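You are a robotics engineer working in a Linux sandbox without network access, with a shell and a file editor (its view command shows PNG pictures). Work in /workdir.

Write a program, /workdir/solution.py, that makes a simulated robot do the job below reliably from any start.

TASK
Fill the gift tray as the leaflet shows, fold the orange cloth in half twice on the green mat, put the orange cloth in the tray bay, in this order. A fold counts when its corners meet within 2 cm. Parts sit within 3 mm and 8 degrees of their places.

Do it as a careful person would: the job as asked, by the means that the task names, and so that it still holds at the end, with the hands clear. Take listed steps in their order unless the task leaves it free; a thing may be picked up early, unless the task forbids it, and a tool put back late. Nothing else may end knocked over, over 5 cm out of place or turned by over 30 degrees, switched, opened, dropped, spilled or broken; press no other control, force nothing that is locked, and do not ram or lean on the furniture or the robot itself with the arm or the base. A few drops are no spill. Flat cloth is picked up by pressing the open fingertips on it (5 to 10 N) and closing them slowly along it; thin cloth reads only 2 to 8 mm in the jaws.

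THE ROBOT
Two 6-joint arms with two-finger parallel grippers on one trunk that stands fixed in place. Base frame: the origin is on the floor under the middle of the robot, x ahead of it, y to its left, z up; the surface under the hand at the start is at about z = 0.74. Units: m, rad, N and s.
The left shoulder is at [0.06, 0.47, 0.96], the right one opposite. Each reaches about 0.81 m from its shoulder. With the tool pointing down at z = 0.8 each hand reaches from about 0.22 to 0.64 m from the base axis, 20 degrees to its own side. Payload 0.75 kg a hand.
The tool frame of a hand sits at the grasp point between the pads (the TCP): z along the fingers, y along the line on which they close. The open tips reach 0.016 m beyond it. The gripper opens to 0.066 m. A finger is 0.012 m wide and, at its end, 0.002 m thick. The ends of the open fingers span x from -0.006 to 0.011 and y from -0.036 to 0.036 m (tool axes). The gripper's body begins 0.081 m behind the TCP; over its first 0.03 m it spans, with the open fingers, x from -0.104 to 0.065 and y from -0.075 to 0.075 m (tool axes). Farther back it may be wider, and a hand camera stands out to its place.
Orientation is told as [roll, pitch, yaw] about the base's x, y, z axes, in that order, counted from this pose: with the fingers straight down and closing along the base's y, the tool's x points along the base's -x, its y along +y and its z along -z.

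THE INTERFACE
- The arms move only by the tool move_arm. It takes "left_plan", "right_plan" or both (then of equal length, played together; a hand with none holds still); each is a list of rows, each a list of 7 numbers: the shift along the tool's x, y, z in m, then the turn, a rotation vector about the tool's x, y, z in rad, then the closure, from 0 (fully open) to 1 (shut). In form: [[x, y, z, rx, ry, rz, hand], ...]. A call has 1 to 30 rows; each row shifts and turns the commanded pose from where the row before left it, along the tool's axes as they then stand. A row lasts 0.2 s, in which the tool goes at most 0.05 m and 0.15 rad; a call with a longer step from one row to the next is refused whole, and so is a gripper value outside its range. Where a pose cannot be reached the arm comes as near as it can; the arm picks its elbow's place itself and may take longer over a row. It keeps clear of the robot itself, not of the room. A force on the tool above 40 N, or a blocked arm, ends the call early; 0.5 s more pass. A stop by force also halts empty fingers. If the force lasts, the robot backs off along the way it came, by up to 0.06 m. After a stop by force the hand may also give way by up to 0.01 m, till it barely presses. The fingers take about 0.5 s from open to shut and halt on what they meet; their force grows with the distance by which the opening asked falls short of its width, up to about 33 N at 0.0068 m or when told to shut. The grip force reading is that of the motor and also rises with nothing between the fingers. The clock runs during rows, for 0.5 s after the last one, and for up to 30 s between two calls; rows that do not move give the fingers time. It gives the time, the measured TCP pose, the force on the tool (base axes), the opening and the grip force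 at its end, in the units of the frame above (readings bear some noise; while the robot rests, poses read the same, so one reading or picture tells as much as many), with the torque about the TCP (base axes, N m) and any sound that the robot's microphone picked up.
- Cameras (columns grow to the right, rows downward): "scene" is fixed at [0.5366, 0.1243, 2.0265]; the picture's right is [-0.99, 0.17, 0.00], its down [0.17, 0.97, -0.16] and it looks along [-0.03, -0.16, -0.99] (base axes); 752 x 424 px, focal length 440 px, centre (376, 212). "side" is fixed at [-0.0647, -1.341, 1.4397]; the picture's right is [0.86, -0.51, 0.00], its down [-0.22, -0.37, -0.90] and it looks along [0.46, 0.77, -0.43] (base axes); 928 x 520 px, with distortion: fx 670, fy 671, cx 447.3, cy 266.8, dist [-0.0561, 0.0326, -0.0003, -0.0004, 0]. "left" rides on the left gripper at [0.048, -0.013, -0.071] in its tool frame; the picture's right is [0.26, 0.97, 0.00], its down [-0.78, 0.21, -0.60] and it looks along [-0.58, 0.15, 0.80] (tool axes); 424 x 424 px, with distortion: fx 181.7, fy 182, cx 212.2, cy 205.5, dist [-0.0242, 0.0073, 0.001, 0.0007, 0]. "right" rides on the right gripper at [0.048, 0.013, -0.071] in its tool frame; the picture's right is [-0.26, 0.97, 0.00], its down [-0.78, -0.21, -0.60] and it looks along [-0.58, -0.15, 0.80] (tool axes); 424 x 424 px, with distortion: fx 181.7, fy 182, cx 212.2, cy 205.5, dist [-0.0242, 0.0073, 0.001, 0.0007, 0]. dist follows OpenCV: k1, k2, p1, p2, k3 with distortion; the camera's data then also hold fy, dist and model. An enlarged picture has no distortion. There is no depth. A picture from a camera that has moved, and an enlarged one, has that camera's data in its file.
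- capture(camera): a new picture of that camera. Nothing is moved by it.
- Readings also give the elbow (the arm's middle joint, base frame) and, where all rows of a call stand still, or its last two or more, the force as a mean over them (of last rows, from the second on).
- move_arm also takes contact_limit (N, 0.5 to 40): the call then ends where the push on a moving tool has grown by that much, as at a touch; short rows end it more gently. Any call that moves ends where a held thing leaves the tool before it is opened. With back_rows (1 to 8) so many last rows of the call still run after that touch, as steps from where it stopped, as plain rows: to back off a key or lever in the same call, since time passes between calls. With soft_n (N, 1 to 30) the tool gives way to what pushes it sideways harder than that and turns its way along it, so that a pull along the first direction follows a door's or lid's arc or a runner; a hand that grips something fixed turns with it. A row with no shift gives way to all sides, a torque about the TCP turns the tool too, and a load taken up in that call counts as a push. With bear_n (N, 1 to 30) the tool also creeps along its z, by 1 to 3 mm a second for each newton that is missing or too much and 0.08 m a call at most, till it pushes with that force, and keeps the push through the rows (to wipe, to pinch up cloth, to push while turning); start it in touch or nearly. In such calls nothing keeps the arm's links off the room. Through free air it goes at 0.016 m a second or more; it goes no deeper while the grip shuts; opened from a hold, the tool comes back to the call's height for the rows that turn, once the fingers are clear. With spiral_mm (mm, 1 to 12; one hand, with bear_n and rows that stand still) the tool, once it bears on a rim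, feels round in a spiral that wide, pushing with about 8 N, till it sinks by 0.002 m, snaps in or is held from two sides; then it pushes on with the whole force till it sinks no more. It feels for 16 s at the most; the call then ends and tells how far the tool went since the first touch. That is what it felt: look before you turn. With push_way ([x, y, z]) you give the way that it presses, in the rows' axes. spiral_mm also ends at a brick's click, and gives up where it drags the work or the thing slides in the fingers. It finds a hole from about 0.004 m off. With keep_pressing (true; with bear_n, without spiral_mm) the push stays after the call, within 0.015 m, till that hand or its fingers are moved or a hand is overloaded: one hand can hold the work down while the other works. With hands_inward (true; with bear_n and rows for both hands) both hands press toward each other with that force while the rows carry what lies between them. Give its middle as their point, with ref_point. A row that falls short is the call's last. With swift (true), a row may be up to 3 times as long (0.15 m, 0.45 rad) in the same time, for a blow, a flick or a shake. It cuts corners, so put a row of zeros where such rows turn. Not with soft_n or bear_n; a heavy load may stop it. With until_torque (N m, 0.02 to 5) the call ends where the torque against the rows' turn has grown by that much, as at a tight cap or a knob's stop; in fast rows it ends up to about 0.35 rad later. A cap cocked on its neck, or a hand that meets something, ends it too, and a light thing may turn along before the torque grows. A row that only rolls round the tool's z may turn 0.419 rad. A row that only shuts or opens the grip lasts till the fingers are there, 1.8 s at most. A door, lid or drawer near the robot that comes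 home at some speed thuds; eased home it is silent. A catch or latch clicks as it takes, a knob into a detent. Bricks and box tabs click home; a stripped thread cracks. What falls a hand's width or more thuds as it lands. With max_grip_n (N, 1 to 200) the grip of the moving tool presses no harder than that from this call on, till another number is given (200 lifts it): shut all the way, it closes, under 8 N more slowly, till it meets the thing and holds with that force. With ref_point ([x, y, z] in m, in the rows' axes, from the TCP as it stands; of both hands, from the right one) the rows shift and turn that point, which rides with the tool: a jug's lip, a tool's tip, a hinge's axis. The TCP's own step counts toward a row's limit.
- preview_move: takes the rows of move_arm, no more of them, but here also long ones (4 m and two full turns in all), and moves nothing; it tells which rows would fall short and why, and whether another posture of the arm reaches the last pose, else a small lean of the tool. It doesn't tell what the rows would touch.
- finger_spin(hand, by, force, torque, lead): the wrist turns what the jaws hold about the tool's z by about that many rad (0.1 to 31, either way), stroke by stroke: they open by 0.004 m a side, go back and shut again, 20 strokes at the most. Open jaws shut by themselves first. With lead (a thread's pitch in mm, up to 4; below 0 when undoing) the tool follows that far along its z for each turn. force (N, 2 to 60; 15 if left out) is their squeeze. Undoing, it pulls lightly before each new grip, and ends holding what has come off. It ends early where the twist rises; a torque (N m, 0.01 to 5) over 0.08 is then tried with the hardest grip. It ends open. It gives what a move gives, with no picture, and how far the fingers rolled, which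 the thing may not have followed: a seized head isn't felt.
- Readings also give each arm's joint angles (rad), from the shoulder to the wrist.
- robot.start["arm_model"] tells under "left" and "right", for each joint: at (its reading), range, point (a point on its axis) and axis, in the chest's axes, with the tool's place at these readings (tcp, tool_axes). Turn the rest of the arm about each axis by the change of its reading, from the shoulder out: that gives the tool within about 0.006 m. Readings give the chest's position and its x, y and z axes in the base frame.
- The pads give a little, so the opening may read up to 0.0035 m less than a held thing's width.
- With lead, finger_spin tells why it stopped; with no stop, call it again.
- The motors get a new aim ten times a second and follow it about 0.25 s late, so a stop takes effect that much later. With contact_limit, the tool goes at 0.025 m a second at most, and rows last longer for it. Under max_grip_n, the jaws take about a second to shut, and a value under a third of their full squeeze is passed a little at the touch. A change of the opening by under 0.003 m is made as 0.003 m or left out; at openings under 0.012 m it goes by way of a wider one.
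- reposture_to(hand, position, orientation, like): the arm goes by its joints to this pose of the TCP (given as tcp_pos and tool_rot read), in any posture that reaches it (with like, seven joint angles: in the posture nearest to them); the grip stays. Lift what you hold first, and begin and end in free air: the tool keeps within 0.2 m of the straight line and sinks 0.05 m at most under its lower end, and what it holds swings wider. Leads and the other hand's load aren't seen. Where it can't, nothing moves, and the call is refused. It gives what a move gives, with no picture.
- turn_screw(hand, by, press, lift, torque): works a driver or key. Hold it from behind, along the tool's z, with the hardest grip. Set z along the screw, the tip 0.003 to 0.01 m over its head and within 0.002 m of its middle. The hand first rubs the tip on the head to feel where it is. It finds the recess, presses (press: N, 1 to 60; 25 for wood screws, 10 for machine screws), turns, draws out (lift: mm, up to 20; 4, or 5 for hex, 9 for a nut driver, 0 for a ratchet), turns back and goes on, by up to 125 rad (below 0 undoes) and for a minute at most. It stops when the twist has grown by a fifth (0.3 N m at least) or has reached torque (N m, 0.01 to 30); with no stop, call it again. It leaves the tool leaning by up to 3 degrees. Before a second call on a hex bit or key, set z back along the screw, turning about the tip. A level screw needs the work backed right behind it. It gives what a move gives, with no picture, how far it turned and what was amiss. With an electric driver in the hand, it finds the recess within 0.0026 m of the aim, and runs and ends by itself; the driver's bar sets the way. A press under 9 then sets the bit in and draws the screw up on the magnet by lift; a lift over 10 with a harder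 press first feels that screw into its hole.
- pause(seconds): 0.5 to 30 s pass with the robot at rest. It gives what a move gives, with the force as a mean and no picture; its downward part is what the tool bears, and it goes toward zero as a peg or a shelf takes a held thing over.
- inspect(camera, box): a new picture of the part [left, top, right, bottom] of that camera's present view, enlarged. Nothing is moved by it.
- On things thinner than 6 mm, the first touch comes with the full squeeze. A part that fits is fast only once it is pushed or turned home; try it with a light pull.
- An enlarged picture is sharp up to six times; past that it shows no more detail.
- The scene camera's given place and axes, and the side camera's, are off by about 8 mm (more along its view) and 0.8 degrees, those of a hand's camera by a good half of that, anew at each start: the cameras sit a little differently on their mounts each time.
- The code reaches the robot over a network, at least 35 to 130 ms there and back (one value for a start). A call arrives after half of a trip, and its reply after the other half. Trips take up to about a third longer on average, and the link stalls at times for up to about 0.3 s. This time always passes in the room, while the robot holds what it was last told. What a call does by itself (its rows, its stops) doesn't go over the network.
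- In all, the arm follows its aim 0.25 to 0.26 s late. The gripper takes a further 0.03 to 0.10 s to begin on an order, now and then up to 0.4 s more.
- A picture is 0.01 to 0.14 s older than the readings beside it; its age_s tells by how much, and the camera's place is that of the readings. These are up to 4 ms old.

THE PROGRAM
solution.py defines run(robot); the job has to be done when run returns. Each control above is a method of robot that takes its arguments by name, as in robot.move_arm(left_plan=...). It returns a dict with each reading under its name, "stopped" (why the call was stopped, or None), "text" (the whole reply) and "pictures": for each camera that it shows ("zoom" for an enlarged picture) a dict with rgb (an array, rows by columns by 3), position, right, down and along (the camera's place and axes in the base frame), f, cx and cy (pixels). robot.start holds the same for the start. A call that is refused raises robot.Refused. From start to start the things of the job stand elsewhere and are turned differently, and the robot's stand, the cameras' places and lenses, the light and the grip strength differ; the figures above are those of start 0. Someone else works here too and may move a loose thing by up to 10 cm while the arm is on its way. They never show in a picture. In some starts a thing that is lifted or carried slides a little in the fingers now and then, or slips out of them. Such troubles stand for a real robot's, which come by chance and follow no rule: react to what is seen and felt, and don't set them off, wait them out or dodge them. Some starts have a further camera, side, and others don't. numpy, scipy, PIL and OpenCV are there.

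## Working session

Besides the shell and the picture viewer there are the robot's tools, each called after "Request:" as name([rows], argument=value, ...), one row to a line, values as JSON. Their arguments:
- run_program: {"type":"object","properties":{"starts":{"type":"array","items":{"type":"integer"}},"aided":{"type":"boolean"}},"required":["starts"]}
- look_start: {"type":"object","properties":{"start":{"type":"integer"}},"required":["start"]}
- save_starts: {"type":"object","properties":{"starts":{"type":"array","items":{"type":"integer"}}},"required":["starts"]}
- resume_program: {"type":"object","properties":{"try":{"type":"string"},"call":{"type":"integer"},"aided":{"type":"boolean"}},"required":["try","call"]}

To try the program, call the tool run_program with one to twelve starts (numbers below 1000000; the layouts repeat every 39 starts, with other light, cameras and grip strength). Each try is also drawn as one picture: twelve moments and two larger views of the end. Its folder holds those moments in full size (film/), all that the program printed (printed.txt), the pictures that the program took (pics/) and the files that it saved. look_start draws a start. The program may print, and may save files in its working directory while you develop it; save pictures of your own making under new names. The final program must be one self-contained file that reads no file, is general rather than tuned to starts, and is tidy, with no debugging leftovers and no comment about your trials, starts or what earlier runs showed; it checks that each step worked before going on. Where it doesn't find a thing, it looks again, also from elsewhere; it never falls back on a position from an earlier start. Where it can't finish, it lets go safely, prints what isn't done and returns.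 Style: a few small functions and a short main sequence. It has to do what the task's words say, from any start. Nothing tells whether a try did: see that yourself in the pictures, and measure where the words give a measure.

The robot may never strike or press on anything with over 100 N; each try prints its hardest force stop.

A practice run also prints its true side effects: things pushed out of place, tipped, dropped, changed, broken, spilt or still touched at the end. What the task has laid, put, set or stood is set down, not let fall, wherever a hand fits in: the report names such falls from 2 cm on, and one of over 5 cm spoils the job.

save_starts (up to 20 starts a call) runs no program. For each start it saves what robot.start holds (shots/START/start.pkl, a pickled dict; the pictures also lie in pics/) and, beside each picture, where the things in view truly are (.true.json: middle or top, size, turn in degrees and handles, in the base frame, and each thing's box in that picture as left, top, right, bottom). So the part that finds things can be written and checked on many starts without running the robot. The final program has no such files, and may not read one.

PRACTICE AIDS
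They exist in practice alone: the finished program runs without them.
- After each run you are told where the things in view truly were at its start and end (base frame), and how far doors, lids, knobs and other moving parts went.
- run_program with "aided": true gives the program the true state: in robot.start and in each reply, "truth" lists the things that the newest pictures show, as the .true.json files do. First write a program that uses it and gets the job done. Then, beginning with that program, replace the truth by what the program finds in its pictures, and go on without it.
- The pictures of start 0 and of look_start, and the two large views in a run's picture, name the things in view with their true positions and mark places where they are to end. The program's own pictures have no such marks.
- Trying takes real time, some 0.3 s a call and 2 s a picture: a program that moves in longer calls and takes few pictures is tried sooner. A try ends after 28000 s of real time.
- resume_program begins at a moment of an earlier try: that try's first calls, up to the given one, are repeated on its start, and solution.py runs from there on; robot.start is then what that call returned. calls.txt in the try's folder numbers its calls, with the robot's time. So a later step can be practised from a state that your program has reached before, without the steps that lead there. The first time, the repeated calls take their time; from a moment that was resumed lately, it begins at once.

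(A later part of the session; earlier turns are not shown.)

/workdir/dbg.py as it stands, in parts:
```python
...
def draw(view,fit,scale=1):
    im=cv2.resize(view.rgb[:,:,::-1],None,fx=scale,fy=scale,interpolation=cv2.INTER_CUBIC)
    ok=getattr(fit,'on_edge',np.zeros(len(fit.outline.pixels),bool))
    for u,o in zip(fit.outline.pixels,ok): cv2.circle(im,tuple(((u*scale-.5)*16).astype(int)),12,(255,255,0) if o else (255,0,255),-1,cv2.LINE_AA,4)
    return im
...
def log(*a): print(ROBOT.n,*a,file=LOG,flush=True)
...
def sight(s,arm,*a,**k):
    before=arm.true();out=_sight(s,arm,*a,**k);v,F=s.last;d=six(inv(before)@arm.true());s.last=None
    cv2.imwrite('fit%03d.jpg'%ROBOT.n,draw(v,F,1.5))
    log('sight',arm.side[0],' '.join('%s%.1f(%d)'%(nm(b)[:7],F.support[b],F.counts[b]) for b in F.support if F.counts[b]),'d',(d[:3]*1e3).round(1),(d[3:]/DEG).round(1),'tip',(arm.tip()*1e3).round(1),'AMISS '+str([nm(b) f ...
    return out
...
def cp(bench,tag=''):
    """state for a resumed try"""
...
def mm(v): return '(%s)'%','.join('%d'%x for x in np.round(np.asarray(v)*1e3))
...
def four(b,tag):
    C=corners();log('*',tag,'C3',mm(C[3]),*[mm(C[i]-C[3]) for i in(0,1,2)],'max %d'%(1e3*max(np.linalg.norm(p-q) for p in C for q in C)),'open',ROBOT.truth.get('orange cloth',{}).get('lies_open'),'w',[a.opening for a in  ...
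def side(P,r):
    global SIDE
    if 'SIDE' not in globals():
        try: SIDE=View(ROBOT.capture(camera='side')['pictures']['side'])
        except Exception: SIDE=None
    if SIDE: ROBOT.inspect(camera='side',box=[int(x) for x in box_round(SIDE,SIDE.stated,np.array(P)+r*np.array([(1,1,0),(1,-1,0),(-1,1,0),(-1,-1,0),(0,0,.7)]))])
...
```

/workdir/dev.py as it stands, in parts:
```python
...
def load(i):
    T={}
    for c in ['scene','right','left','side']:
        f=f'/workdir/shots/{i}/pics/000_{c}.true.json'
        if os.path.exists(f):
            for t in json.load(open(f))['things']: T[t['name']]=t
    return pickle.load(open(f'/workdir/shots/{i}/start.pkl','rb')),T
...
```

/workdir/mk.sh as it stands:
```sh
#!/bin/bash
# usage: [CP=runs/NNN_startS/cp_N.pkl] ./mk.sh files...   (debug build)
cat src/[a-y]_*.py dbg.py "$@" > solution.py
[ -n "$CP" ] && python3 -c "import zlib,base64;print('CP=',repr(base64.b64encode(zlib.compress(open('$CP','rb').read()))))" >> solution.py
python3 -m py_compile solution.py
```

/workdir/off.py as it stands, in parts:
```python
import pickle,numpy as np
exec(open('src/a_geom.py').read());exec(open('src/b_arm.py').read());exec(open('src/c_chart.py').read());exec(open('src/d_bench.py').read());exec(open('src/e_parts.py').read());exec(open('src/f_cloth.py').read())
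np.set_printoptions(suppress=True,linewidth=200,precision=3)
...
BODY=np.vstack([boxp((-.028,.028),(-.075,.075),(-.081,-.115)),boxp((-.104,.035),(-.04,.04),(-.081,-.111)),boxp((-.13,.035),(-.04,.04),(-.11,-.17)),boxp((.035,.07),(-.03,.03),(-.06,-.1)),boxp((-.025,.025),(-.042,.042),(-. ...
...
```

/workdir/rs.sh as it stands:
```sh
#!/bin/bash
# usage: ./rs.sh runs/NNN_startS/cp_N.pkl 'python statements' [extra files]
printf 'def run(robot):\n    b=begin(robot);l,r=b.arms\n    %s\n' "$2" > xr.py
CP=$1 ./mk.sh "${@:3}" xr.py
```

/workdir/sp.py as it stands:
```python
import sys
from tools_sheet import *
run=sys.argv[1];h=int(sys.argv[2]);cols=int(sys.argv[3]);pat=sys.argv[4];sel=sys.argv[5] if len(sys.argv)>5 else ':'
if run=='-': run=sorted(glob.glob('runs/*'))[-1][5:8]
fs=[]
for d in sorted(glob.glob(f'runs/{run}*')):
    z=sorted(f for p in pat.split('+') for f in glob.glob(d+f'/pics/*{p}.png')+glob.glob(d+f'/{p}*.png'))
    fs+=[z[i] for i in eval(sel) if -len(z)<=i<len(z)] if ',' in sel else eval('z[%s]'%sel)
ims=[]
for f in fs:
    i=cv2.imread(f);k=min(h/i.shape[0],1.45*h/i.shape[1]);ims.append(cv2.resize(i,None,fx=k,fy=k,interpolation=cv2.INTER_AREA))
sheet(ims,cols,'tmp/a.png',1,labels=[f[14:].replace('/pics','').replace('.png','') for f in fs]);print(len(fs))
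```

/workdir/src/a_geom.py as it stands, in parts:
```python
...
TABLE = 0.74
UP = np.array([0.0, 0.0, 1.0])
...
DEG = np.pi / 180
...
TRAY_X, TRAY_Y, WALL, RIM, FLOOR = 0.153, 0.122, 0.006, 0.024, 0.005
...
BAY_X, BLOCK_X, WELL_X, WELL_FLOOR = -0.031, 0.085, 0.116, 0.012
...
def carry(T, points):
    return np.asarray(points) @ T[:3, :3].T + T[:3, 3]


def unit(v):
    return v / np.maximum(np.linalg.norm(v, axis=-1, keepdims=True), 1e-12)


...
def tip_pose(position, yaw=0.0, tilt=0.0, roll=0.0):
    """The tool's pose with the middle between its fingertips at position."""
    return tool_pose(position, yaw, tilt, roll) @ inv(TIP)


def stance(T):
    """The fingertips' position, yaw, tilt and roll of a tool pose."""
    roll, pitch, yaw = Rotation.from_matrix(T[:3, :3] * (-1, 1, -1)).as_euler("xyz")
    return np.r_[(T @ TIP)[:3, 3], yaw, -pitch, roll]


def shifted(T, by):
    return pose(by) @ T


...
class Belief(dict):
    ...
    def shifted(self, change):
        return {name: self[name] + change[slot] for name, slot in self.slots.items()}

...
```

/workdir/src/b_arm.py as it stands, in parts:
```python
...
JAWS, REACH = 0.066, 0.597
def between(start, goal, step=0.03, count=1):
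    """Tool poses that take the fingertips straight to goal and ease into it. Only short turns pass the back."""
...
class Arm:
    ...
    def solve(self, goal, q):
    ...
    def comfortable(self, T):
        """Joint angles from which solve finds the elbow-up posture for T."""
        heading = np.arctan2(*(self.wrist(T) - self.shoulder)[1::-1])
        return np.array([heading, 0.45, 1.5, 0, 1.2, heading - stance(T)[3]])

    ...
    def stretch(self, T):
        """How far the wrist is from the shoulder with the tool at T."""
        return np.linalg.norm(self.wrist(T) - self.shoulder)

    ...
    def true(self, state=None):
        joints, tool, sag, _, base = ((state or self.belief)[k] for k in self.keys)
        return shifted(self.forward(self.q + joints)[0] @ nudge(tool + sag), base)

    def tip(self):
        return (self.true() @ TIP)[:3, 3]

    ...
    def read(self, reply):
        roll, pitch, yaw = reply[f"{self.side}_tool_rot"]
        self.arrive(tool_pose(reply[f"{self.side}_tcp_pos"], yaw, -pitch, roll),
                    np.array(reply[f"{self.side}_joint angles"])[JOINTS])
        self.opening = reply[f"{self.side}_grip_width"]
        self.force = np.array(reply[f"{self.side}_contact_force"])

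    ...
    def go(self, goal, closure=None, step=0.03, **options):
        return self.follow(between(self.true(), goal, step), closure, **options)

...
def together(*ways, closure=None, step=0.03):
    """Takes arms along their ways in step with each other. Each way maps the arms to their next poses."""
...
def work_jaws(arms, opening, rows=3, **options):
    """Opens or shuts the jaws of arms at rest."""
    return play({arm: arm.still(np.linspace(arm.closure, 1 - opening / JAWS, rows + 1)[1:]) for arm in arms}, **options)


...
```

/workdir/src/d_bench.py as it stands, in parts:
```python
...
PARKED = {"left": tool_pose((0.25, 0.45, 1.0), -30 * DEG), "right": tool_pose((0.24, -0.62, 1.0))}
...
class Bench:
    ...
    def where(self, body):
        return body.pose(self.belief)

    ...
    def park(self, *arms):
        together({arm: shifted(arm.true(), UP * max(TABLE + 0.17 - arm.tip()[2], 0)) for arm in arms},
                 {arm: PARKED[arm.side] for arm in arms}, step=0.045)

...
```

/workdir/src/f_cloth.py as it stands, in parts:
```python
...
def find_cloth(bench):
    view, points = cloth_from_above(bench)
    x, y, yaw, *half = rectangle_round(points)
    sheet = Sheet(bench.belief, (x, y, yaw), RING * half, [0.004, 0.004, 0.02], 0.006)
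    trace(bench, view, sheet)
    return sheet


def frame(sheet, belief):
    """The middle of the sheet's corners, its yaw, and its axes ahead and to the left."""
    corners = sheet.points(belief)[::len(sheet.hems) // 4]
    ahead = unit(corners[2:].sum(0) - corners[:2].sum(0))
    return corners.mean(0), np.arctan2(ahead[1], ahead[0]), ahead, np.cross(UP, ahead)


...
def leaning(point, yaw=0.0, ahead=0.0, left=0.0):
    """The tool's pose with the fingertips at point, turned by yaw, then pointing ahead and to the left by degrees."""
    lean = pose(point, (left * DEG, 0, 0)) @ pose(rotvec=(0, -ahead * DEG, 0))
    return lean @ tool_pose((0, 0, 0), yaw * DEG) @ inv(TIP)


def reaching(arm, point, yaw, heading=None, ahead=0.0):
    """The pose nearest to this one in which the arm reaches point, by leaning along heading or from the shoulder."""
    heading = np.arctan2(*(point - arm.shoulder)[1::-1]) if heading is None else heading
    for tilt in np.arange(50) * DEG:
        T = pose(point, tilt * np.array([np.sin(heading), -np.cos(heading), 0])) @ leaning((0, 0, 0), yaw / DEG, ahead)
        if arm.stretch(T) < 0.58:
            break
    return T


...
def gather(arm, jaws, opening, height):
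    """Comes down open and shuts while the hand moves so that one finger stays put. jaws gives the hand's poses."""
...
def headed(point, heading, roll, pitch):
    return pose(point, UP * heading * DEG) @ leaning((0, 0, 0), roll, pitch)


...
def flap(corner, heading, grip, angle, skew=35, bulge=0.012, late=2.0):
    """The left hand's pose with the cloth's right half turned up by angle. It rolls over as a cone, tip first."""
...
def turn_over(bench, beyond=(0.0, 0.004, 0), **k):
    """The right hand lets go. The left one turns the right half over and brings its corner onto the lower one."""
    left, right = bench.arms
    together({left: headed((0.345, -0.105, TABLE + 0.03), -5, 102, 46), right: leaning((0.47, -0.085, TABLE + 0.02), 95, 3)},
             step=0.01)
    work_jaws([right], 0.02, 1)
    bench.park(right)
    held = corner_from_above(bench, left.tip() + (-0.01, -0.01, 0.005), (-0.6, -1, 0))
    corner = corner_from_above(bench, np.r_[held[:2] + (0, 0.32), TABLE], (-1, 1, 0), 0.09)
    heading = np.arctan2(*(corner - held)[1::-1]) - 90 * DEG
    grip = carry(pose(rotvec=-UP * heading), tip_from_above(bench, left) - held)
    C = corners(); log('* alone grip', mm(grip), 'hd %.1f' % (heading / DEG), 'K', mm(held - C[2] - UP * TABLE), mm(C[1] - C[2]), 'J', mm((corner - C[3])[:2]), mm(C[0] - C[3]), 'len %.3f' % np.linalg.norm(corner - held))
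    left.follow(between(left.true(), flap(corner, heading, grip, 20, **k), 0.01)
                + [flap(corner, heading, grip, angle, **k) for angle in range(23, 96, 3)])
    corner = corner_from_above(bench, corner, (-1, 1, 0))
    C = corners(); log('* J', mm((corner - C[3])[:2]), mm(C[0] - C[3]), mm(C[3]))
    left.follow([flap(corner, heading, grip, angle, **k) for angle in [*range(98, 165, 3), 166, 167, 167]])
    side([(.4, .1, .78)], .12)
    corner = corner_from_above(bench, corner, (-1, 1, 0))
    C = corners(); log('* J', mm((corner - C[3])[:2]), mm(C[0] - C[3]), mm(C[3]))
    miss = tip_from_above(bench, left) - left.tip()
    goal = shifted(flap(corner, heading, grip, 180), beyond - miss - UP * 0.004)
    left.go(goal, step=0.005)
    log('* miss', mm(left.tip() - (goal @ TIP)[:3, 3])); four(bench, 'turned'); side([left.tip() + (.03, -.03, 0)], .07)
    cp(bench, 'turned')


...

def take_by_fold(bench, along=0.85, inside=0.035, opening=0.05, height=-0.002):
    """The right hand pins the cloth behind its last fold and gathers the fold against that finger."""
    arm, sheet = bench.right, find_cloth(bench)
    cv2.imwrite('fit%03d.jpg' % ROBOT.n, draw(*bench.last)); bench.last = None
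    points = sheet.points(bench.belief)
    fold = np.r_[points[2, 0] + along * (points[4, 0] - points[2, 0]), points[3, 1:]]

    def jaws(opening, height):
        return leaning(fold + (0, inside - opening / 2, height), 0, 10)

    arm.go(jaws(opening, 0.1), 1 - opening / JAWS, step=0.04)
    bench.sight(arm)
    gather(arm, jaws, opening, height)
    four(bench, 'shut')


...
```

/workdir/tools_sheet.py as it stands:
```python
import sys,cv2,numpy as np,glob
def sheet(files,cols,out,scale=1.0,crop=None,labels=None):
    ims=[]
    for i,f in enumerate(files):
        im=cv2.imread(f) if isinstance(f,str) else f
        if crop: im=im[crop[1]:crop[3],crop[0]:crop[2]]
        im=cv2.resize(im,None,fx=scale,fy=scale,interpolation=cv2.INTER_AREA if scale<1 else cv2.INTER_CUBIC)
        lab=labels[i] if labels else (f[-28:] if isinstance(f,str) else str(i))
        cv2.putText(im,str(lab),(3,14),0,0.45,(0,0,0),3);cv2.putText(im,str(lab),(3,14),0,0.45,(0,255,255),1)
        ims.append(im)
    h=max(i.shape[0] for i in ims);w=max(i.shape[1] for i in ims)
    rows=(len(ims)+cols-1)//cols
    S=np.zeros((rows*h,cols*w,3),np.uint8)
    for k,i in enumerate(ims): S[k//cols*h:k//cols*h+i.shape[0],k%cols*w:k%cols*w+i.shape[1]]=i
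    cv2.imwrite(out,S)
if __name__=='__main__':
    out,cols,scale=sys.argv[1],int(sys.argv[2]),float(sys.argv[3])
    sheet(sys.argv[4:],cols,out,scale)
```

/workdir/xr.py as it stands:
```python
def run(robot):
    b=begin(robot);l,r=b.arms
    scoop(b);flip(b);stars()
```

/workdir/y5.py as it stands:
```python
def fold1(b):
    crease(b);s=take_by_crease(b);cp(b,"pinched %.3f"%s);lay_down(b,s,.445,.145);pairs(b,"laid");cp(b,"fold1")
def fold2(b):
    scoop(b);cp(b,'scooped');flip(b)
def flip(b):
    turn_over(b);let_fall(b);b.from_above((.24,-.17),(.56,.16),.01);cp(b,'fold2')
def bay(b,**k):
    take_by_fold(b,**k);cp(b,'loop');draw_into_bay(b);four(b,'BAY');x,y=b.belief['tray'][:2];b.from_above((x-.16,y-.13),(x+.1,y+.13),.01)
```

Request:
resume_program(try="120_start1", call=195, aided=true)

```text
start 1: the program ran to its end; ended at 349 s after 44 calls; force stops 0; side effects: none; picture: runs/134_start1/film.png
truly, at the start (base frame, m): incense stand middle [0.493, -0.096, 0.757], turned 58.0 degrees; blue powder jar middle [0.398, -0.11, 0.765], turned -89.0 degrees; brass bell middle [0.353, -0.034, 0.779], turned 152.0 degrees; green powder jar middle [0.579, -0.018, 0.765], turned -121.0 degrees; brass candlestick middle [0.477, -0.012, 0.763], turned -71.0 degrees; white candle middle [0.261, -0.127, 0.765], turned -165.0 degrees; stubby incense stick middle [0.26, -0.024, 0.758], turned -95.0 degrees; orange cloth middle [0.484, 0.206, 0.742], its own corners [[0.321, 0.377, 0.74], [0.307, 0.048, 0.74], [0.647, 0.033, 0.74], [0.661, 0.363, 0.74]], 100% lying open; green mat top [0.547, 0.02, 0.74], turned -90.0 degrees; tray bay top [0.365, -0.285, 0.745], turned -90.0 degrees; red-lined gift tray middle [0.396, -0.285, 0.752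], turned -90.0 degrees
truly, at the end (base frame, m): incense stand middle [0.511, -0.191, 0.769], turned 57.0 degrees; blue powder jar middle [0.511, -0.232, 0.777], turned -80.0 degrees; brass bell middle [0.513, -0.283, 0.791], turned 151.0 degrees; green powder jar middle [0.511, -0.331, 0.777], turned 148.0 degrees; brass candlestick middle [0.512, -0.377, 0.775], turned -56.0 degrees; white candle middle [0.513, -0.377, 0.807], turned -166.0 degrees; stubby incense stick middle [0.512, -0.191, 0.792], turned -96.0 degrees; orange cloth middle [0.394, 0.135, 0.746], its own corners [[0.326, 0.216, 0.741], [0.324, 0.218, 0.741], [0.322, 0.225, 0.746], [0.321, 0.208, 0.74]], 24% lying open; green mat top [0.547, 0.02, 0.74], turned -90.0 degrees; tray bay top [0.365, -0.285, 0.745], turned -90.0 degrees; gold parcel middle [0.337, -0.675, 0.757], turned -85.0 degrees; wick packet middle [0.447, -0.675, 0.755], turned -93.0 degrees; teal box lid flap middle [0.412, -0.783, 0.741], turned to 0.0 degrees (shut 90.0, open 0.0); teal box left lid wing middle [0.276, -0.896, 0.741], turned to 0.0 degrees (shut 90.0, open 0.0); teal box lid middle [0.412, -0.899, 0.741], turned to 0.0 degrees (shut 90.0, open 0.0)
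truly, parts that move: teal box lid flap turns from 90 (shut) to 0 (open) degrees: 0 at the start, 0 to 0 on the way, 0 at the end; teal box left lid wing turns from 90 (shut) to 0 (open) degrees: 0 at the start, 0 to 0 on the way, 0 at the end; teal box lid turns from 90 (shut) to 0 (open) degrees: 0 at the start, 0 to 0 on the way, 0 at the end
203 WRIST left 55 0.569 [  76.   60.   51.  -50.   58. -168.]
207 * tri 3 (9,2,2) (12,2,-2) C2 (355,-127,22) C1 (-2,5,-1)
207 WRIST left 56 0.586 [  72.   69.   41.  -49.   56. -173.]
210 WRIST left 56 0.585 [  73.   67.   43.  -50.   57. -171.]
212 * shut tip (383,-117,30) C1 (-21,-4,8) C2 (-19,-10,6) C3 (312,199) C0 (3,3,1) [0.0017, 0.0017]
219 * tip seen (-2,1,0)
220 * alone grip (7,11,-5) hd -0.1 K (10,2,-3) (-2,7,1) J (17,8) (5,6,0) len 0.332
223 * J (17,6) (5,5,0) (324,206,0)
227 * J (21,18) (6,6,1) (323,206,0)
228 * tip seen (6,0,0)
229 * miss (2,0,2)
230 * turned C3 (321,208,0) (5,8,1) (9,10,19) (12,21,16) max 29 open 0.24 w [0.0017, 0.0196]
234 * free C3 (321,208,0) (5,8,1) (3,10,1) (1,17,6) max 18 open 0.24 w [0.0118, 0.0196]
238 * FOLD2 C3 (321,208,0) (5,8,1) (3,10,1) (1,17,6) max 18 open 0.24 w [0.0118, 0.0196]
```

```bash
cd /workdir && python3 sp.py - 240 6 zoom -6:
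```

```text
6
```

View /workdir/tmp/a.png

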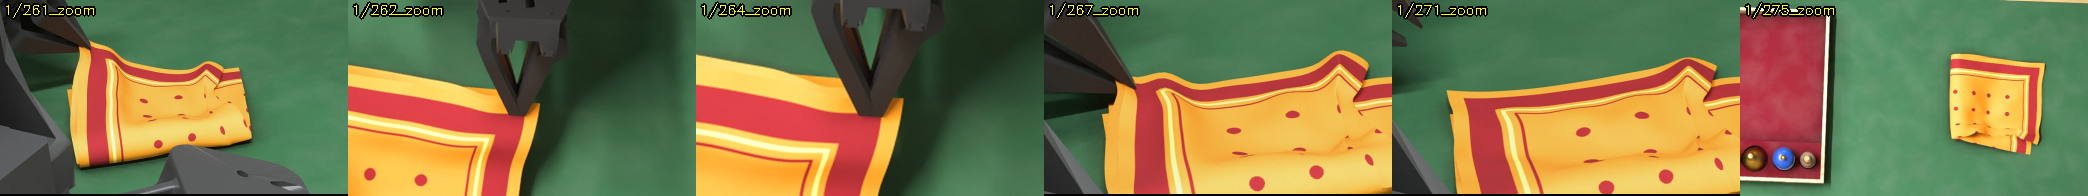

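```bash
cd /workdir && python3 - <<'E'
s=open('src/f_cloth.py').read()
a=s.index("    side([(.4, .1, .78)], .12)");b=s.index("    miss = tip_from")
s=s[:a]+s[b:]
s=s.replace("[*range(98, 165, 3), 166, 167, 167]","[*range(98, 171, 3), 172, 173, 173]")
a=s.index('def take_by_fold')
s=s[:a]+'''def take_by_fold(bench, along=0.6, inside=0.035, opening=0.05, height=-0.002):
    """The right hand pins the cloth behind its last fold and gathers the fold against that finger."""
    arm, sheet = bench.right, find_cloth(bench)
    cv2.imwrite('fit%03d.jpg' % ROBOT.n, draw(*bench.last)); bench.last = None
    points = sheet.points(bench.belief)
    fold = np.r_[points[2, 0] + along * (points[4, 0] - points[2, 0]), points[3, 1:]]
    T = reaching(arm, fold + (0, inside, 0), 0, 0)
    log('* fold', mm(fold), np.round(stance(T)[3:] / DEG))

    def jaws(opening, height):
        return shifted(T, (0, -opening / 2, height))

    arm.go(jaws(opening, 0.1), 1 - opening / JAWS, step=0.04)
    bench.sight(arm)
    gather(arm, jaws, opening, height)
    four(bench, 'shut'); side([fold + (0, .05, 0)], .1)
    return fold[0] - frame(sheet, bench.belief)[0][0]


def draw_into_bay(bench, aside, height=0.038):
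    """Draws the folded cloth over the tray's rim and lets go of it in the bay."""
    arm, start = bench.right, bench.right.tip()
    tilt = stance(arm.true())[4] / DEG
    x, y, _ = carry(bench.where(bench.tray), (BAY_X + aside, TRAY_Y, 0))
    way = [(start[0], start[1] - 0.02, height * .7), (x, y + 0.01, height), (x, y - 0.09, height), (x, y - 0.15, 0.02),
           (x, y - 0.185, 0.011)]
    for point in way:
        together({arm: leaning(UP * TABLE + point, 0, tilt)}, step=0.012)
        four(bench, 'drag'); side([UP * TABLE + point + (0, .07, -.02)], .12)
    work_jaws([arm], 0.024, 1)
    arm.go(shifted(arm.true(), UP * 0.05), step=0.01)
    bench.park(arm)
'''
open('src/f_cloth.py','w').write(s)
y=open('y5.py').read().replace("take_by_fold(b,**k);cp(b,'loop');draw_into_bay(b)","s=take_by_fold(b,**k);draw_into_bay(b,s)")
open('y5.py','w').write(y)
E
./rs.sh runs/120_start1/cp_195.pkl 'scoop(b);flip(b);bay(b);stars()' y5.py
```

```text
(no output)
```

Request:
resume_program(try="120_start1", call=195, aided=true)

```text
start 1: the program ran to its end; ended at 380 s after 68 calls; force stops 0; side effects: none; picture: runs/135_start1/film.png
truly, at the start (base frame, m): incense stand middle [0.493, -0.096, 0.757], turned 58.0 degrees; blue powder jar middle [0.398, -0.11, 0.765], turned -89.0 degrees; brass bell middle [0.353, -0.034, 0.779], turned 152.0 degrees; green powder jar middle [0.579, -0.018, 0.765], turned -121.0 degrees; brass candlestick middle [0.477, -0.012, 0.763], turned -71.0 degrees; white candle middle [0.261, -0.127, 0.765], turned -165.0 degrees; stubby incense stick middle [0.26, -0.024, 0.758], turned -95.0 degrees; orange cloth middle [0.484, 0.206, 0.742], its own corners [[0.321, 0.377, 0.74], [0.307, 0.048,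 0.74], [0.647, 0.033, 0.74], [0.661, 0.363, 0.74]], 100% lying open; green mat top [0.547, 0.02, 0.74], turned -90.0 degrees; tray bay top [0.365, -0.285, 0.745], turned -90.0 degrees; red-lined gift tray middle [0.396, -0.285, 0.752], turned -90.0 degrees
truly, at the end (base frame, m): incense stand middle [0.511, -0.191, 0.769], turned 57.0 degrees; blue powder jar middle [0.511, -0.232, 0.777], turned -80.0 degrees; brass bell middle [0.513, -0.283, 0.791], turned 151.0 degrees; green powder jar middle [0.511, -0.331, 0.777], turned 148.0 degrees; brass candlestick middle [0.512, -0.377, 0.775], turned -56.0 degrees; white candle middle [0.513, -0.377, 0.807], turned -166.0 degrees; stubby incense stick middle [0.512, -0.191, 0.792], turned -96.0 degrees; orange cloth middle [0.368, -0.295, 0.753], its own corners [[0.332, -0.213, 0.746], [0.309, -0.223, 0.745], [0.313, -0.214, 0.745], [0.34, -0.206, 0.746]], 19% lying open; green mat top [0.547, 0.02, 0.74], turned -90.0 degrees; tray bay top [0.365, -0.285, 0.745], turned -90.0 degrees; gold parcel middle [0.337, -0.675, 0.757], turned -85.0 degrees; wick packet middle [0.447, -0.675, 0.755], turned -93.0 degrees; teal box lid flap middle [0.412, -0.783, 0.741], turned to 0.0 degrees (shut 90.0, open 0.0); teal box left lid wing middle [0.276, -0.896, 0.741], turned to 0.0 degrees (shut 90.0, open 0.0); teal box lid middle [0.412, -0.899, 0.741], turned to 0.0 degrees (shut 90.0, open 0.0)
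truly, parts that move: teal box lid flap turns from 90 (shut) to 0 (open) degrees: 0 at the start, 0 to 0 on the way, 0 at the end; teal box left lid wing turns from 90 (shut) to 0 (open) degrees: 0 at the start, 0 to 0 on the way, 0 at the end; teal box lid turns from 90 (shut) to 0 (open) degrees: 0 at the start, 0 to 0 on the way, 0 at the end
203 WRIST left 55 0.569 [  76.   60.   51.  -50.   58. -168.]
207 * tri 3 (10,3,1) (13,4,-5) C2 (355,-128,22) C1 (-1,5,-1)
207 WRIST left 56 0.586 [  72.   69.   41.  -49.   56. -173.]
210 WRIST left 56 0.586 [  73.   67.   43.  -50.   57. -171.]
212 * shut tip (383,-118,29) C1 (-21,-5,8) C2 (-19,-10,7) C3 (312,199) C0 (3,3,1) [0.0017, 0.0017]
219 * tip seen (-2,2,0)
220 * alone grip (9,11,-5) hd -0.1 K (9,2,-4) (-2,6,1) J (16,6) (4,5,0) len 0.331
223 * J (13,2) (4,3,0) (322,206,0)
225 * tip seen (6,1,0)
226 * miss (4,-1,2)
227 * turned C3 (321,206,0) (4,6,2) (3,-6,20) (5,5,17) max 21 open 0.24 w [0.0014, 0.0196]
231 * free C3 (316,207,0) (4,5,1) (-6,-8,0) (-4,3,0) max 16 open 0.24 w [0.0115, 0.0196]
235 * FOLD2 C3 (316,207,0) (4,5,1) (-6,-8,0) (-4,2,0) max 16 open 0.24 w [0.0115, 0.0196]
237 * fold (407,51,740) [ 0. 49.  0.]
242 * shut C3 (315,202,0) (5,8,1) (-6,-6,0) (-5,5,0) max 17 open 0.2 w [0.0115, 0.0022]
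245 * drag C3 (317,192,0) (2,1,1) (-7,-12,0) (-5,-2,4) max 15 open 0.2 w [0.0115, 0.0022]
248 * drag C3 (328,-18,0) (0,-5,1) (-16,-15,0) (-12,-7,0) max 21 open 0.18 w [0.0115, 0.0022]
251 * drag C3 (336,-119,12) (0,-4,13) (-23,-15,8) (-18,-5,10) max 28 open 0.18 w [0.0115, 0.0022]
252 WRIST right 41 0.265 [  44.   26.  146. -131.   44.  173.]
254 * drag C3 (342,-174,6) (-2,-6,3) (-20,-13,-1) (-12,-6,0) max 23 open 0.17 w [0.0115, 0.0022]
255 WRIST right 45 0.224 [  37.   28.  150. -142.   48.  175.]
257 * drag C3 (346,-207,9) (-2,-7,2) (-18,-15,-3) (-7,-10,4) max 23 open 0.16 w [0.0115, 0.0022]
262 * BAY C3 (340,-206,6) (-8,-7,0) (-31,-17,-1) (-27,-8,-1) max 35 open 0.19 w [0.0115, 0.0244]
```

```bash
cd /workdir && python3 sp.py - 260 4 zoom -9,-7,-6,-5,-4,-3,-2,-1; ls runs/135*/cp*
```

```text
8
runs/135_start1/cp_228.pkl
runs/135_start1/cp_236.pkl
```

View /workdir/tmp/a.png

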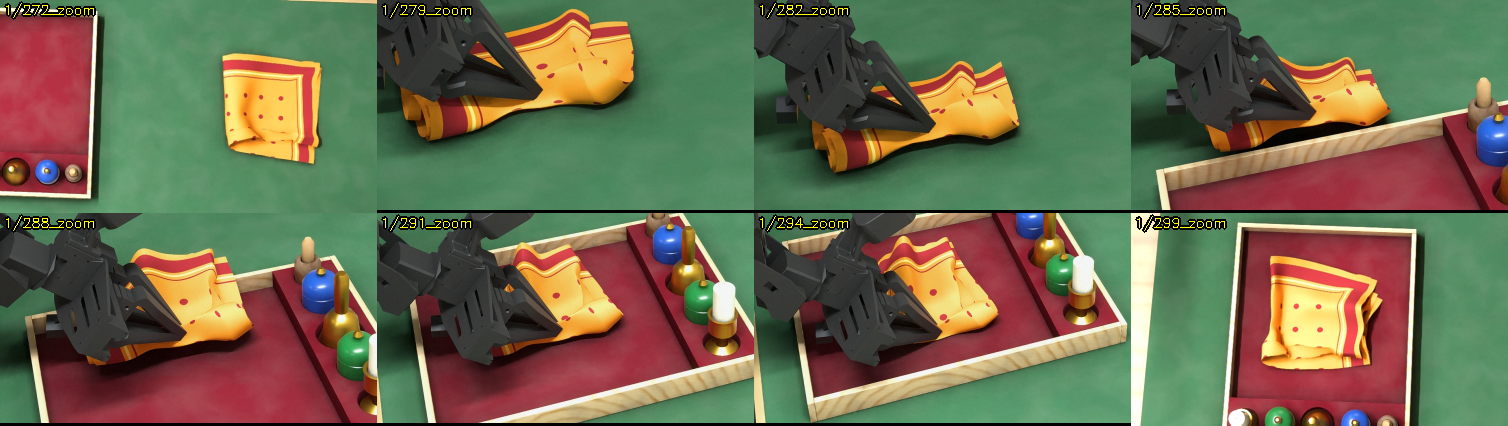

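```bash
cd /workdir && python3 - <<'E'
exec(open('off.py').read())
q=np.array([72,68,41,-50,56,-173])*DEG
for p,h,r in (((.345,-.105,.77),-5,102),((.345,-.135,.77),-15,102),((.34,-.135,.77),-10,105),((.335,-.135,.77),-5,102),((.335,-.14,.77),-12,108)):
    T=headed(p,h,r,46);print(p,h,r,np.round(L.solve(T,q)/DEG),'%.3f'%L.stretch(T))
for J in (.185,.175):
  for th in (15,20,30,45,60,75,90):
    T=flap(np.array([.325,J,.74]),0,(.008,.01),th);q=L.solve(T,q);print(th,stance(T)[:3],np.round(q/DEG),'%.3f'%L.stretch(T))
E
```

```text
(0.345, -0.105, 0.77) -5 102 [  77.   64.   49.  -51.   62. -163.] 0.574
(0.345, -0.135, 0.77) -15 102 [  76.   66.   46.  -51.   55. -171.] 0.578
(0.34, -0.135, 0.77) -10 105 [  78.   69.   38.  -49.   62. -168.] 0.589
(0.335, -0.135, 0.77) -5 102 [  79.   70.   28.  -47.   70. -170.] 0.601
(0.335, -0.14, 0.77) -12 108 [  78.   69.   39.  -49.   60. -165.] 0.588
15 [ 0.334 -0.137  0.796] [  77.   62.   46.  -47.   58. -166.] 0.578
20 [ 0.335 -0.134  0.809] [  77.   58.   54.  -48.   52. -160.] 0.565
30 [ 0.338 -0.125  0.831] [  75.   50.   66.  -51.   42. -150.] 0.539
45 [ 0.349 -0.108  0.857] [  72.   42.   78.  -59.   32. -133.] 0.506
60 [ 0.366 -0.086  0.874] [  69.   36.   86.  -70.   25. -114.] 0.480
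75 [ 0.386 -0.061  0.882] [ 66.  33.  92. -80.  23. -93.] 0.462
90 [ 0.407 -0.033  0.881] [ 63.  32.  96. -87.  23. -76.] 0.449
15 [ 0.334 -0.147  0.796] [  77.   66.   39.  -45.   60. -168.] 0.588
20 [ 0.335 -0.144  0.809] [  77.   60.   48.  -47.   54. -163.] 0.574
30 [ 0.338 -0.135  0.831] [  75.   52.   61.  -50.   44. -152.] 0.549
45 [ 0.349 -0.118  0.857] [  72.   43.   75.  -57.   33. -135.] 0.515
60 [ 0.366 -0.096  0.874] [  69.   38.   83.  -67.   26. -116.] 0.490
75 [ 0.386 -0.071  0.882] [ 67.  35.  89. -77.  23. -96.] 0.471
90 [ 0.407 -0.043  0.881] [ 64.  33.  93. -84.  24. -79.] 0.458
```

```bash
cd /workdir && python3 - <<'E'
s=open('src/f_cloth.py').read()
s=s.replace("headed((0.345, -0.105, TABLE + 0.03), -5, 102, 46), right: leaning((0.47, -0.085, TABLE + 0.02), 95, 3)","headed((0.345, -0.135, TABLE + 0.03), -10, 102, 46), right: leaning((0.472, -0.122, TABLE + 0.02), 93, 3)")
s=s.replace("def reaching(arm, point, yaw, heading=None, ahead=0.0):","def reaching(arm, point, yaw, heading=None, ahead=0.0, most=0.58):").replace("if arm.stretch(T) < 0.58:","if arm.stretch(T) < most:")
s=s.replace("T = reaching(arm, fold + (0, inside, 0), 0, 0)","T = reaching(arm, fold + (0, inside, 0), 0, 0, 5, 0.588)")
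s=s.replace("def draw_into_bay(bench, aside, height=0.038):","def draw_into_bay(bench, aside, height=0.038, yaw=0, pics=True):")
s=s.replace("""    for point in way:
        together({arm: leaning(UP * TABLE + point, 0, tilt)}, step=0.012)
        four(bench, 'drag'); side([UP * TABLE + point + (0, .07, -.02)], .12)
""","""    for i, point in enumerate(way):
        together({arm: leaning(UP * TABLE + point, yaw * (i > 0), 10 if i else tilt)}, step=0.012)
        if i in (1, 2, 4): four(bench, 'drag'); pics and side([UP * TABLE + point + (0, .07, -.02)], .12)
""")
open('src/f_cloth.py','w').write(s)
y=open('y5.py').read().replace("def bay(b,**k):","def bay(b,dk={},**k):").replace("draw_into_bay(b,s)","draw_into_bay(b,s,**dk)")
open('y5.py','w').write(y)
E
./rs.sh runs/120_start1/cp_195.pkl 'scoop(b);flip(b);bay(b,along=.35);stars()' y5.py
```

```text
(no output)
```

Request:
resume_program(try="120_start1", call=195, aided=true)

```text
start 1: the program ran to its end; ended at 379 s after 64 calls; force stops 0; side effects: none; picture: runs/136_start1/film.png
truly, at the start (base frame, m): incense stand middle [0.493, -0.096, 0.757], turned 58.0 degrees; blue powder jar middle [0.398, -0.11, 0.765], turned -89.0 degrees; brass bell middle [0.353, -0.034, 0.779], turned 152.0 degrees; green powder jar middle [0.579, -0.018, 0.765], turned -121.0 degrees; brass candlestick middle [0.477, -0.012, 0.763], turned -71.0 degrees; white candle middle [0.261, -0.127, 0.765], turned -165.0 degrees; stubby incense stick middle [0.26, -0.024, 0.758], turned -95.0 degrees; orange cloth middle [0.484, 0.206, 0.742], its own corners [[0.321, 0.377, 0.74], [0.307, 0.048, 0.74], [0.647, 0.033, 0.74], [0.661, 0.363, 0.74]], 100% lying open; green mat top [0.547, 0.02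, 0.74], turned -90.0 degrees; tray bay top [0.365, -0.285, 0.745], turned -90.0 degrees; red-lined gift tray middle [0.396, -0.285, 0.752], turned -90.0 degrees
truly, at the end (base frame, m): incense stand middle [0.511, -0.191, 0.769], turned 57.0 degrees; blue powder jar middle [0.511, -0.232, 0.777], turned -80.0 degrees; brass bell middle [0.513, -0.283, 0.791], turned 151.0 degrees; green powder jar middle [0.511, -0.331, 0.777], turned 148.0 degrees; brass candlestick middle [0.512, -0.377, 0.775], turned -56.0 degrees; white candle middle [0.513, -0.377, 0.807], turned -166.0 degrees; stubby incense stick middle [0.512, -0.191, 0.792], turned -96.0 degrees; orange cloth middle [0.343, -0.291, 0.752], its own corners [[0.27, -0.23, 0.746], [0.265, -0.247, 0.745], [0.259, -0.241, 0.745], [0.273, -0.23, 0.745]], 20% lying open; green mat top [0.547, 0.02, 0.74], turned -90.0 degrees; tray bay top [0.365, -0.285, 0.745], turned -90.0 degrees; gold parcel middle [0.337, -0.675, 0.757], turned -85.0 degrees; wick packet middle [0.447, -0.675, 0.755], turned -93.0 degrees; teal box lid flap middle [0.412, -0.783, 0.741], turned to 0.0 degrees (shut 90.0, open 0.0); teal box left lid wing middle [0.276, -0.896, 0.741], turned to 0.0 degrees (shut 90.0, open 0.0); teal box lid middle [0.412, -0.899, 0.741], turned to 0.0 degrees (shut 90.0, open 0.0)
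truly, parts that move: teal box lid flap turns from 90 (shut) to 0 (open) degrees: 0 at the start, 0 to 0 on the way, 0 at the end; teal box left lid wing turns from 90 (shut) to 0 (open) degrees: 0 at the start, 0 to 0 on the way, 0 at the end; teal box lid turns from 90 (shut) to 0 (open) degrees: 0 at the start, 0 to 0 on the way, 0 at the end
203 WRIST left 55 0.569 [  76.   60.   51.  -50.   58. -168.]
207 * tri 3 (10,2,2) (13,2,-4) C2 (355,-127,22) C1 (-2,5,-2)
207 WRIST left 56 0.586 [  72.   69.   40.  -49.   56. -173.]
210 WRIST left 57 0.586 [  73.   67.   43.  -50.   57. -172.]
212 * shut tip (383,-118,30) C1 (-19,-4,6) C2 (-16,-11,4) C3 (312,198) C0 (3,4,1) [0.0017, 0.0017]
213 WRIST left 59 0.591 [  77.   70.   37.  -49.   62. -171.]
219 * tip seen (-3,0,0)
220 * alone grip (6,11,-5) hd -0.4 K (10,1,1) (-2,6,1) J (12,1) (2,0,1) len 0.334
223 * J (12,1) (3,0,0) (328,182,0)
225 * tip seen (5,1,0)
226 * miss (3,-1,1)
227 * turned C3 (327,182,0) (4,3,2) (1,-6,17) (5,3,13) max 18 open 0.23 w [0.0017, 0.0196]
231 * free C3 (319,184,0) (4,3,1) (-4,-7,6) (-5,-1,6) max 13 open 0.23 w [0.0118, 0.0196]
235 * FOLD2 C3 (319,184,0) (4,3,1) (-4,-7,5) (-5,-1,6) max 13 open 0.23 w [0.0118, 0.0196]
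237 * fold (368,26,740) [ 0. 16.  0.]
242 * shut C3 (320,180,0) (5,5,1) (-5,-7,4) (-12,-6,6) max 20 open 0.2 w [0.0118, 0.0022]
246 * drag C3 (277,-39,0) (-3,1,1) (-7,-14,0) (-15,-11,0) max 18 open 0.19 w [0.0118, 0.0022]
249 * drag C3 (271,-143,22) (-1,0,4) (-5,-16,3) (-14,-13,3) max 19 open 0.19 w [0.0118, 0.0022]
253 * drag C3 (275,-228,5) (-2,-2,7) (-4,-17,0) (-10,-13,2) max 17 open 0.18 w [0.0118, 0.0022]
258 * BAY C3 (273,-230,5) (-3,0,1) (-8,-17,0) (-14,-11,0) max 18 open 0.2 w [0.0118, 0.0244]
```

```bash
cd /workdir && python3 sp.py - 240 6 zoom -7,-5,-4,-3,-2,-1; ls runs/136*/cp*
```

```text
6
runs/136_start1/cp_228.pkl
runs/136_start1/cp_236.pkl
```

View /workdir/tmp/a.png

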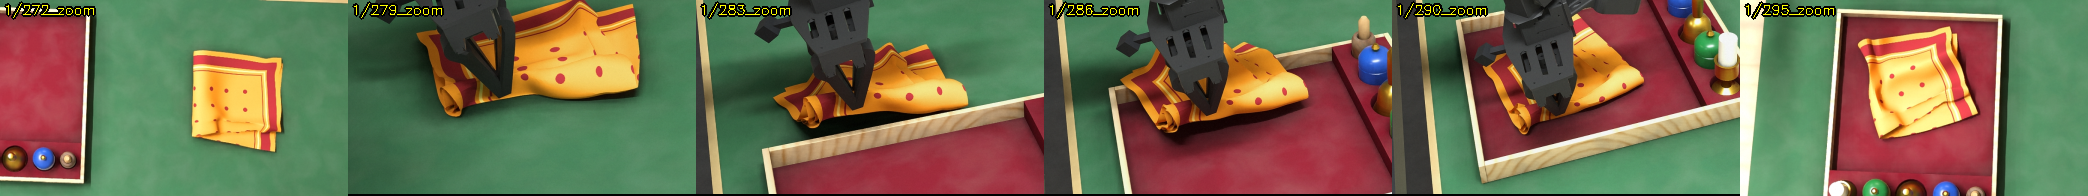

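```bash
cd /workdir && python3 - <<'E'
exec(open('off.py').read())
import json,glob
for s in range(39):
    t={x['name']:x for x in (lambda j:j if isinstance(j,list) else j.get('things',j))(json.load(open(f'shots/{s}/pics/000_scene.true.json')))}
    C=np.array(t['orange cloth']['own_corners']);c=C.mean(0)
    ah=unit(C[2:].sum(0)-C[:2].sum(0));yaw=np.arctan2(ah[1],ah[0]);le=np.cross(UP,ah)
    out=[]
    for arm,sg in((Rr,-1),(L,1)):
        p=c+sg*.135*le;p[2]=TABLE
        for most in(.58,.592):
            T=reaching(arm,p,yaw-sg*90*DEG,yaw-sg*90*DEG,0,most);out.append('%2d'%(np.arccos(-T[2,2])/DEG))
    print(s,np.round(c[:2],2),'%3d'%(yaw/DEG),*out,t['red-lined gift tray']['centre'][:2],end=' | ' if s%2==0 else '\n')
E
```

```text
0 [0.4  0.15]  -2  3  0  0  0 [0.396, -0.385] | <stdin>:11: RuntimeWarning: invalid value encountered in arccos
Traceback (most recent call last):
  File "<stdin>", line 11, in <module>
ValueError: cannot convert float NaN to integer
```

```bash
cd /workdir && python3 - <<'E'
exec(open('off.py').read())
import json,glob
for s in range(39):
    t={x['name']:x for x in (lambda j:j if isinstance(j,list) else j.get('things',j))(json.load(open(f'shots/{s}/pics/000_scene.true.json')))}
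    C=np.array(t['orange cloth']['own_corners']);c=C.mean(0)
    ah=unit(C[2:].sum(0)-C[:2].sum(0));yaw=np.arctan2(ah[1],ah[0]);le=np.cross(UP,ah)
    out=[]
    for arm,sg in((Rr,-1),(L,1)):
        p=c+sg*.135*le;p[2]=TABLE
        for most in(.58,.592):
            T=reaching(arm,p,yaw-sg*90*DEG,yaw-sg*90*DEG,0,most);out.append('%2d'%(np.arccos(min(1,-T[2,2]))/DEG))
    print('%2d'%s,'%.2f %.2f'%tuple(c[:2]),'%3d'%(yaw/DEG),*out[:3],*t['red-lined gift tray']['centre'][:2],end=' | ' if s%3<2 else '\n')
E
```

```text
 0 0.40 0.15  -2  3  0  0 0.396 -0.385 |  1 0.48 0.21  -2 40 35  0 0.396 -0.285 |  2 0.41 0.07   3  0  0  0 0.396 -0.435
 3 0.45 0.12   9 19 13  0 0.396 -0.385 |  4 0.45 0.26  -5 42 38  0 0.396 -0.285 |  5 0.45 0.09   5  4  0  0 0.396 -0.385
 6 0.45 0.24  -6 38 32  0 0.396 -0.285 |  7 0.49 0.10   3 18 12  0 0.396 -0.385 |  8 0.43 0.13  -3  4  1  0 0.396 -0.385
 9 0.43 0.23  13 49 49  0 0.396 -0.285 | 10 0.40 0.14   3  4  0  0 0.396 -0.385 | 11 0.43 0.14  16 29 21  0 0.396 -0.385
12 0.42 0.18  -3 14 10  0 0.396 -0.385 | 13 0.43 0.15   5 18 12  0 0.396 -0.385 | 14 0.41 0.16   5 15 10  0 0.396 -0.385
15 0.45 0.08   4  0  0  0 0.446 -0.435 | 16 0.43 0.26  -6 36 31  0 0.396 -0.285 | 17 0.44 0.24   4 49 42  0 0.396 -0.285
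18 0.44 0.14  -5  7  4  0 0.396 -0.385 | 19 0.40 0.14   7  8  4  0 0.396 -0.385 | 20 0.44 0.04  15  0  0  0 0.396 -0.485
21 0.48 0.07   6  8  3  0 0.396 -0.435 | 22 0.46 0.15  14 49 39  0 0.396 -0.385 | 23 0.42 0.26  -9 34 29  0 0.396 -0.285
24 0.41 0.13  11  7  3  0 0.396 -0.385 | 25 0.40 0.11   5  0  0  0 0.396 -0.385 | 26 0.53 0.06   0 15 10  0 0.446 -0.435
27 0.49 0.02   3  0  0  0 0.446 -0.485 | 28 0.42 0.16  12 27 21  0 0.396 -0.385 | 29 0.42 0.17   9 24 19  0 0.396 -0.385
30 0.44 0.01   4  0  0  0 0.396 -0.485 | 31 0.41 0.16  12 21 15  0 0.396 -0.385 | 32 0.45 0.22   9 49 49  0 0.396 -0.285
33 0.42 0.23  -6 27 24  0 0.396 -0.285 | 34 0.41 0.14   0  4  0  0 0.396 -0.385 | 35 0.47 0.12   4 18 12  0 0.396 -0.385
36 0.47 0.13   5 21 15  0 0.396 -0.385 | 37 0.45 0.15 -15  7  4  0 0.396 -0.385 | 38 0.43 0.12  -6  0  0  0 0.396 -0.385
```

```bash
cd /workdir && python3 - <<'E'
exec(open('off.py').read())
import json,glob
for s in (1,4,6,9,16,17,22,23,32,11):
    t={x['name']:x for x in (lambda j:j if isinstance(j,list) else j.get('things',j))(json.load(open(f'shots/{s}/pics/000_scene.true.json')))}
    C=np.array(t['orange cloth']['own_corners']);c=C.mean(0)
    ah=unit(C[2:].sum(0)-C[:2].sum(0));yaw=np.arctan2(ah[1],ah[0]);le=np.cross(UP,ah)
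    out=[]
    p=c-.146*le;p[2]=TABLE
    for off in(0,-10,-20,-30):
        for most in(.58,.59):
            y=yaw+(90+off)*DEG
            T=reaching(Rr,p,y,y,0,most);out.append('%2d'%(np.arccos(min(1,-T[2,2]))/DEG))
        out.append('|')
    print('%2d'%s,'%.2f %.2f'%tuple(c[:2]),'%3d'%(yaw/DEG),*out)
for t in(30,35,40,45): print(t,carry(tip_pose((0,0,0),0,t*DEG),BODY)[:,2].min().round(3))
E
grep -h "checkpoint pinched" runs/*/log.txt | wc -l; grep -l "checkpoint pinched" runs/*/log.txt | sed 's/.*start//;s/\/.*//' | sort -n | uniq | tr '\n' ' '
```

```text
 1 0.48 0.21  -2 36 32 | 30 28 | 28 25 | 28 25 |
 4 0.45 0.26  -5 38 34 | 35 32 | 32 29 | 32 29 |
 6 0.45 0.24  -6 33 29 | 30 27 | 29 26 | 29 26 |
 9 0.43 0.23  13 49 49 | 46 40 | 37 32 | 34 29 |
16 0.43 0.26  -6 32 29 | 30 26 | 29 26 | 30 27 |
17 0.44 0.24   4 46 40 | 38 34 | 34 29 | 31 29 |
22 0.46 0.15  14 49 36 | 30 25 | 25 21 | 21 18 |
23 0.42 0.26  -9 29 26 | 28 25 | 27 25 | 27 25 |
32 0.45 0.22   9 49 48 | 41 36 | 35 30 | 31 29 |
11 0.43 0.14  16 26 19 | 20 15 | 17 12 | 14 11 |
30 0.033
35 0.025
40 0.016
45 0.007
4
1 20 26 27 
```

```bash
cd /workdir && cat > /tmp/k5.py <<'E'
exec(open('off.py').read())
import json,glob
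for s in range(39):
    t={x['name']:x for x in (lambda j:j if isinstance(j,list) else j.get('things',j))(json.load(open(f'shots/{s}/pics/000_scene.true.json')))}
    C=np.array(t['orange cloth']['own_corners']);c=C.mean(0)
    ah=unit(C[2:].sum(0)-C[:2].sum(0));yaw=np.arctan2(ah[1],ah[0]);le=np.cross(UP,ah)
    p=c-.146*le;p[2]=TABLE
    T=tip_pose(p,yaw+90*DEG,28*DEG);q=Rr.solve(PARKED['right'],Rr.comfortable(PARKED['right']));lo=9;m4=0
    for P in between(PARKED['right'],shifted(T,UP*.09))+between(shifted(T,UP*.09),T):
        q=Rr.solve(P,q);lo=min(lo,q[4]);m4=max(m4,abs(q[[3,5]]).max())
    print('%2d'%s,'%.2f %5.2f'%tuple(p[:2]),'%3d'%(yaw/DEG),'q5 %3d %3d q46 %3d'%(lo/DEG,q[4]/DEG,m4/DEG),end=' | ' if s%3<2 else '\n')
E
python3 /tmp/k5.py
```

```text
 0 0.39  0.00  -2 q5  33  33 q46  62 |  1 0.48  0.06  -2 q5  42  57 q46  49 |  2 0.42 -0.07   3 q5  37  37 q46  84
 3 0.47 -0.02   9 q5  43  53 q46  76 |  4 0.44  0.11  -5 q5  41  59 q46  37 |  5 0.46 -0.05   5 q5  41  45 q46  79
 6 0.43  0.10  -6 q5  41  53 q46  38 |  7 0.50 -0.05   3 q5  43  51 q46  74 |  8 0.42 -0.01  -3 q5  35  35 q46  64
 9 0.46  0.09  13 q5  44  78 q46  59 | 10 0.41 -0.01   3 q5  38  38 q46  71 | 11 0.47 -0.00  16 q5  45  61 q46  78
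12 0.41  0.03  -3 q5  38  38 q46  56 | 13 0.45  0.01   5 q5  41  47 q46  69 | 14 0.43  0.01   5 q5  40  45 q46  69
15 0.46 -0.07   4 q5  41  43 q46  81 | 16 0.42  0.11  -6 q5  40  51 q46  37 | 17 0.45  0.09   4 q5  43  87 q46  47
18 0.42 -0.01  -5 q5  35  35 q46  60 | 19 0.42 -0.00   7 q5  40  44 q46  74 | 20 0.48 -0.10  15 q5  45  53 q46  93
21 0.50 -0.08   6 q5  44  50 q46  81 | 22 0.49  0.01  14 q5  45  68 q46  72 | 23 0.40  0.11  -9 q5  40  47 q46  37
24 0.43 -0.02  11 q5  41  48 q46  79 | 25 0.41 -0.04   5 q5  38  38 q46  78 | 26 0.53 -0.08   0 q5  44  51 q46  75
27 0.50 -0.13   3 q5  43  46 q46  88 | 28 0.45  0.02  12 q5  43  56 q46  72 | 29 0.45  0.02   9 q5  42  53 q46  70
30 0.45 -0.14   4 q5  40  40 q46  94 | 31 0.44  0.02  12 q5  42  52 q46  74 | 32 0.47  0.07   9 q5  44  83 q46  56
33 0.40  0.09  -6 q5  39  43 q46  40 | 34 0.41 -0.01   0 q5  36  36 q46  66 | 35 0.48 -0.02   4 q5  42  49 q46  72
36 0.48 -0.02   5 q5  43  52 q46  71 | 37 0.41  0.01 -15 q5  29  29 q46  44 | 38 0.41 -0.03  -6 q5  31  31 q46  64
```

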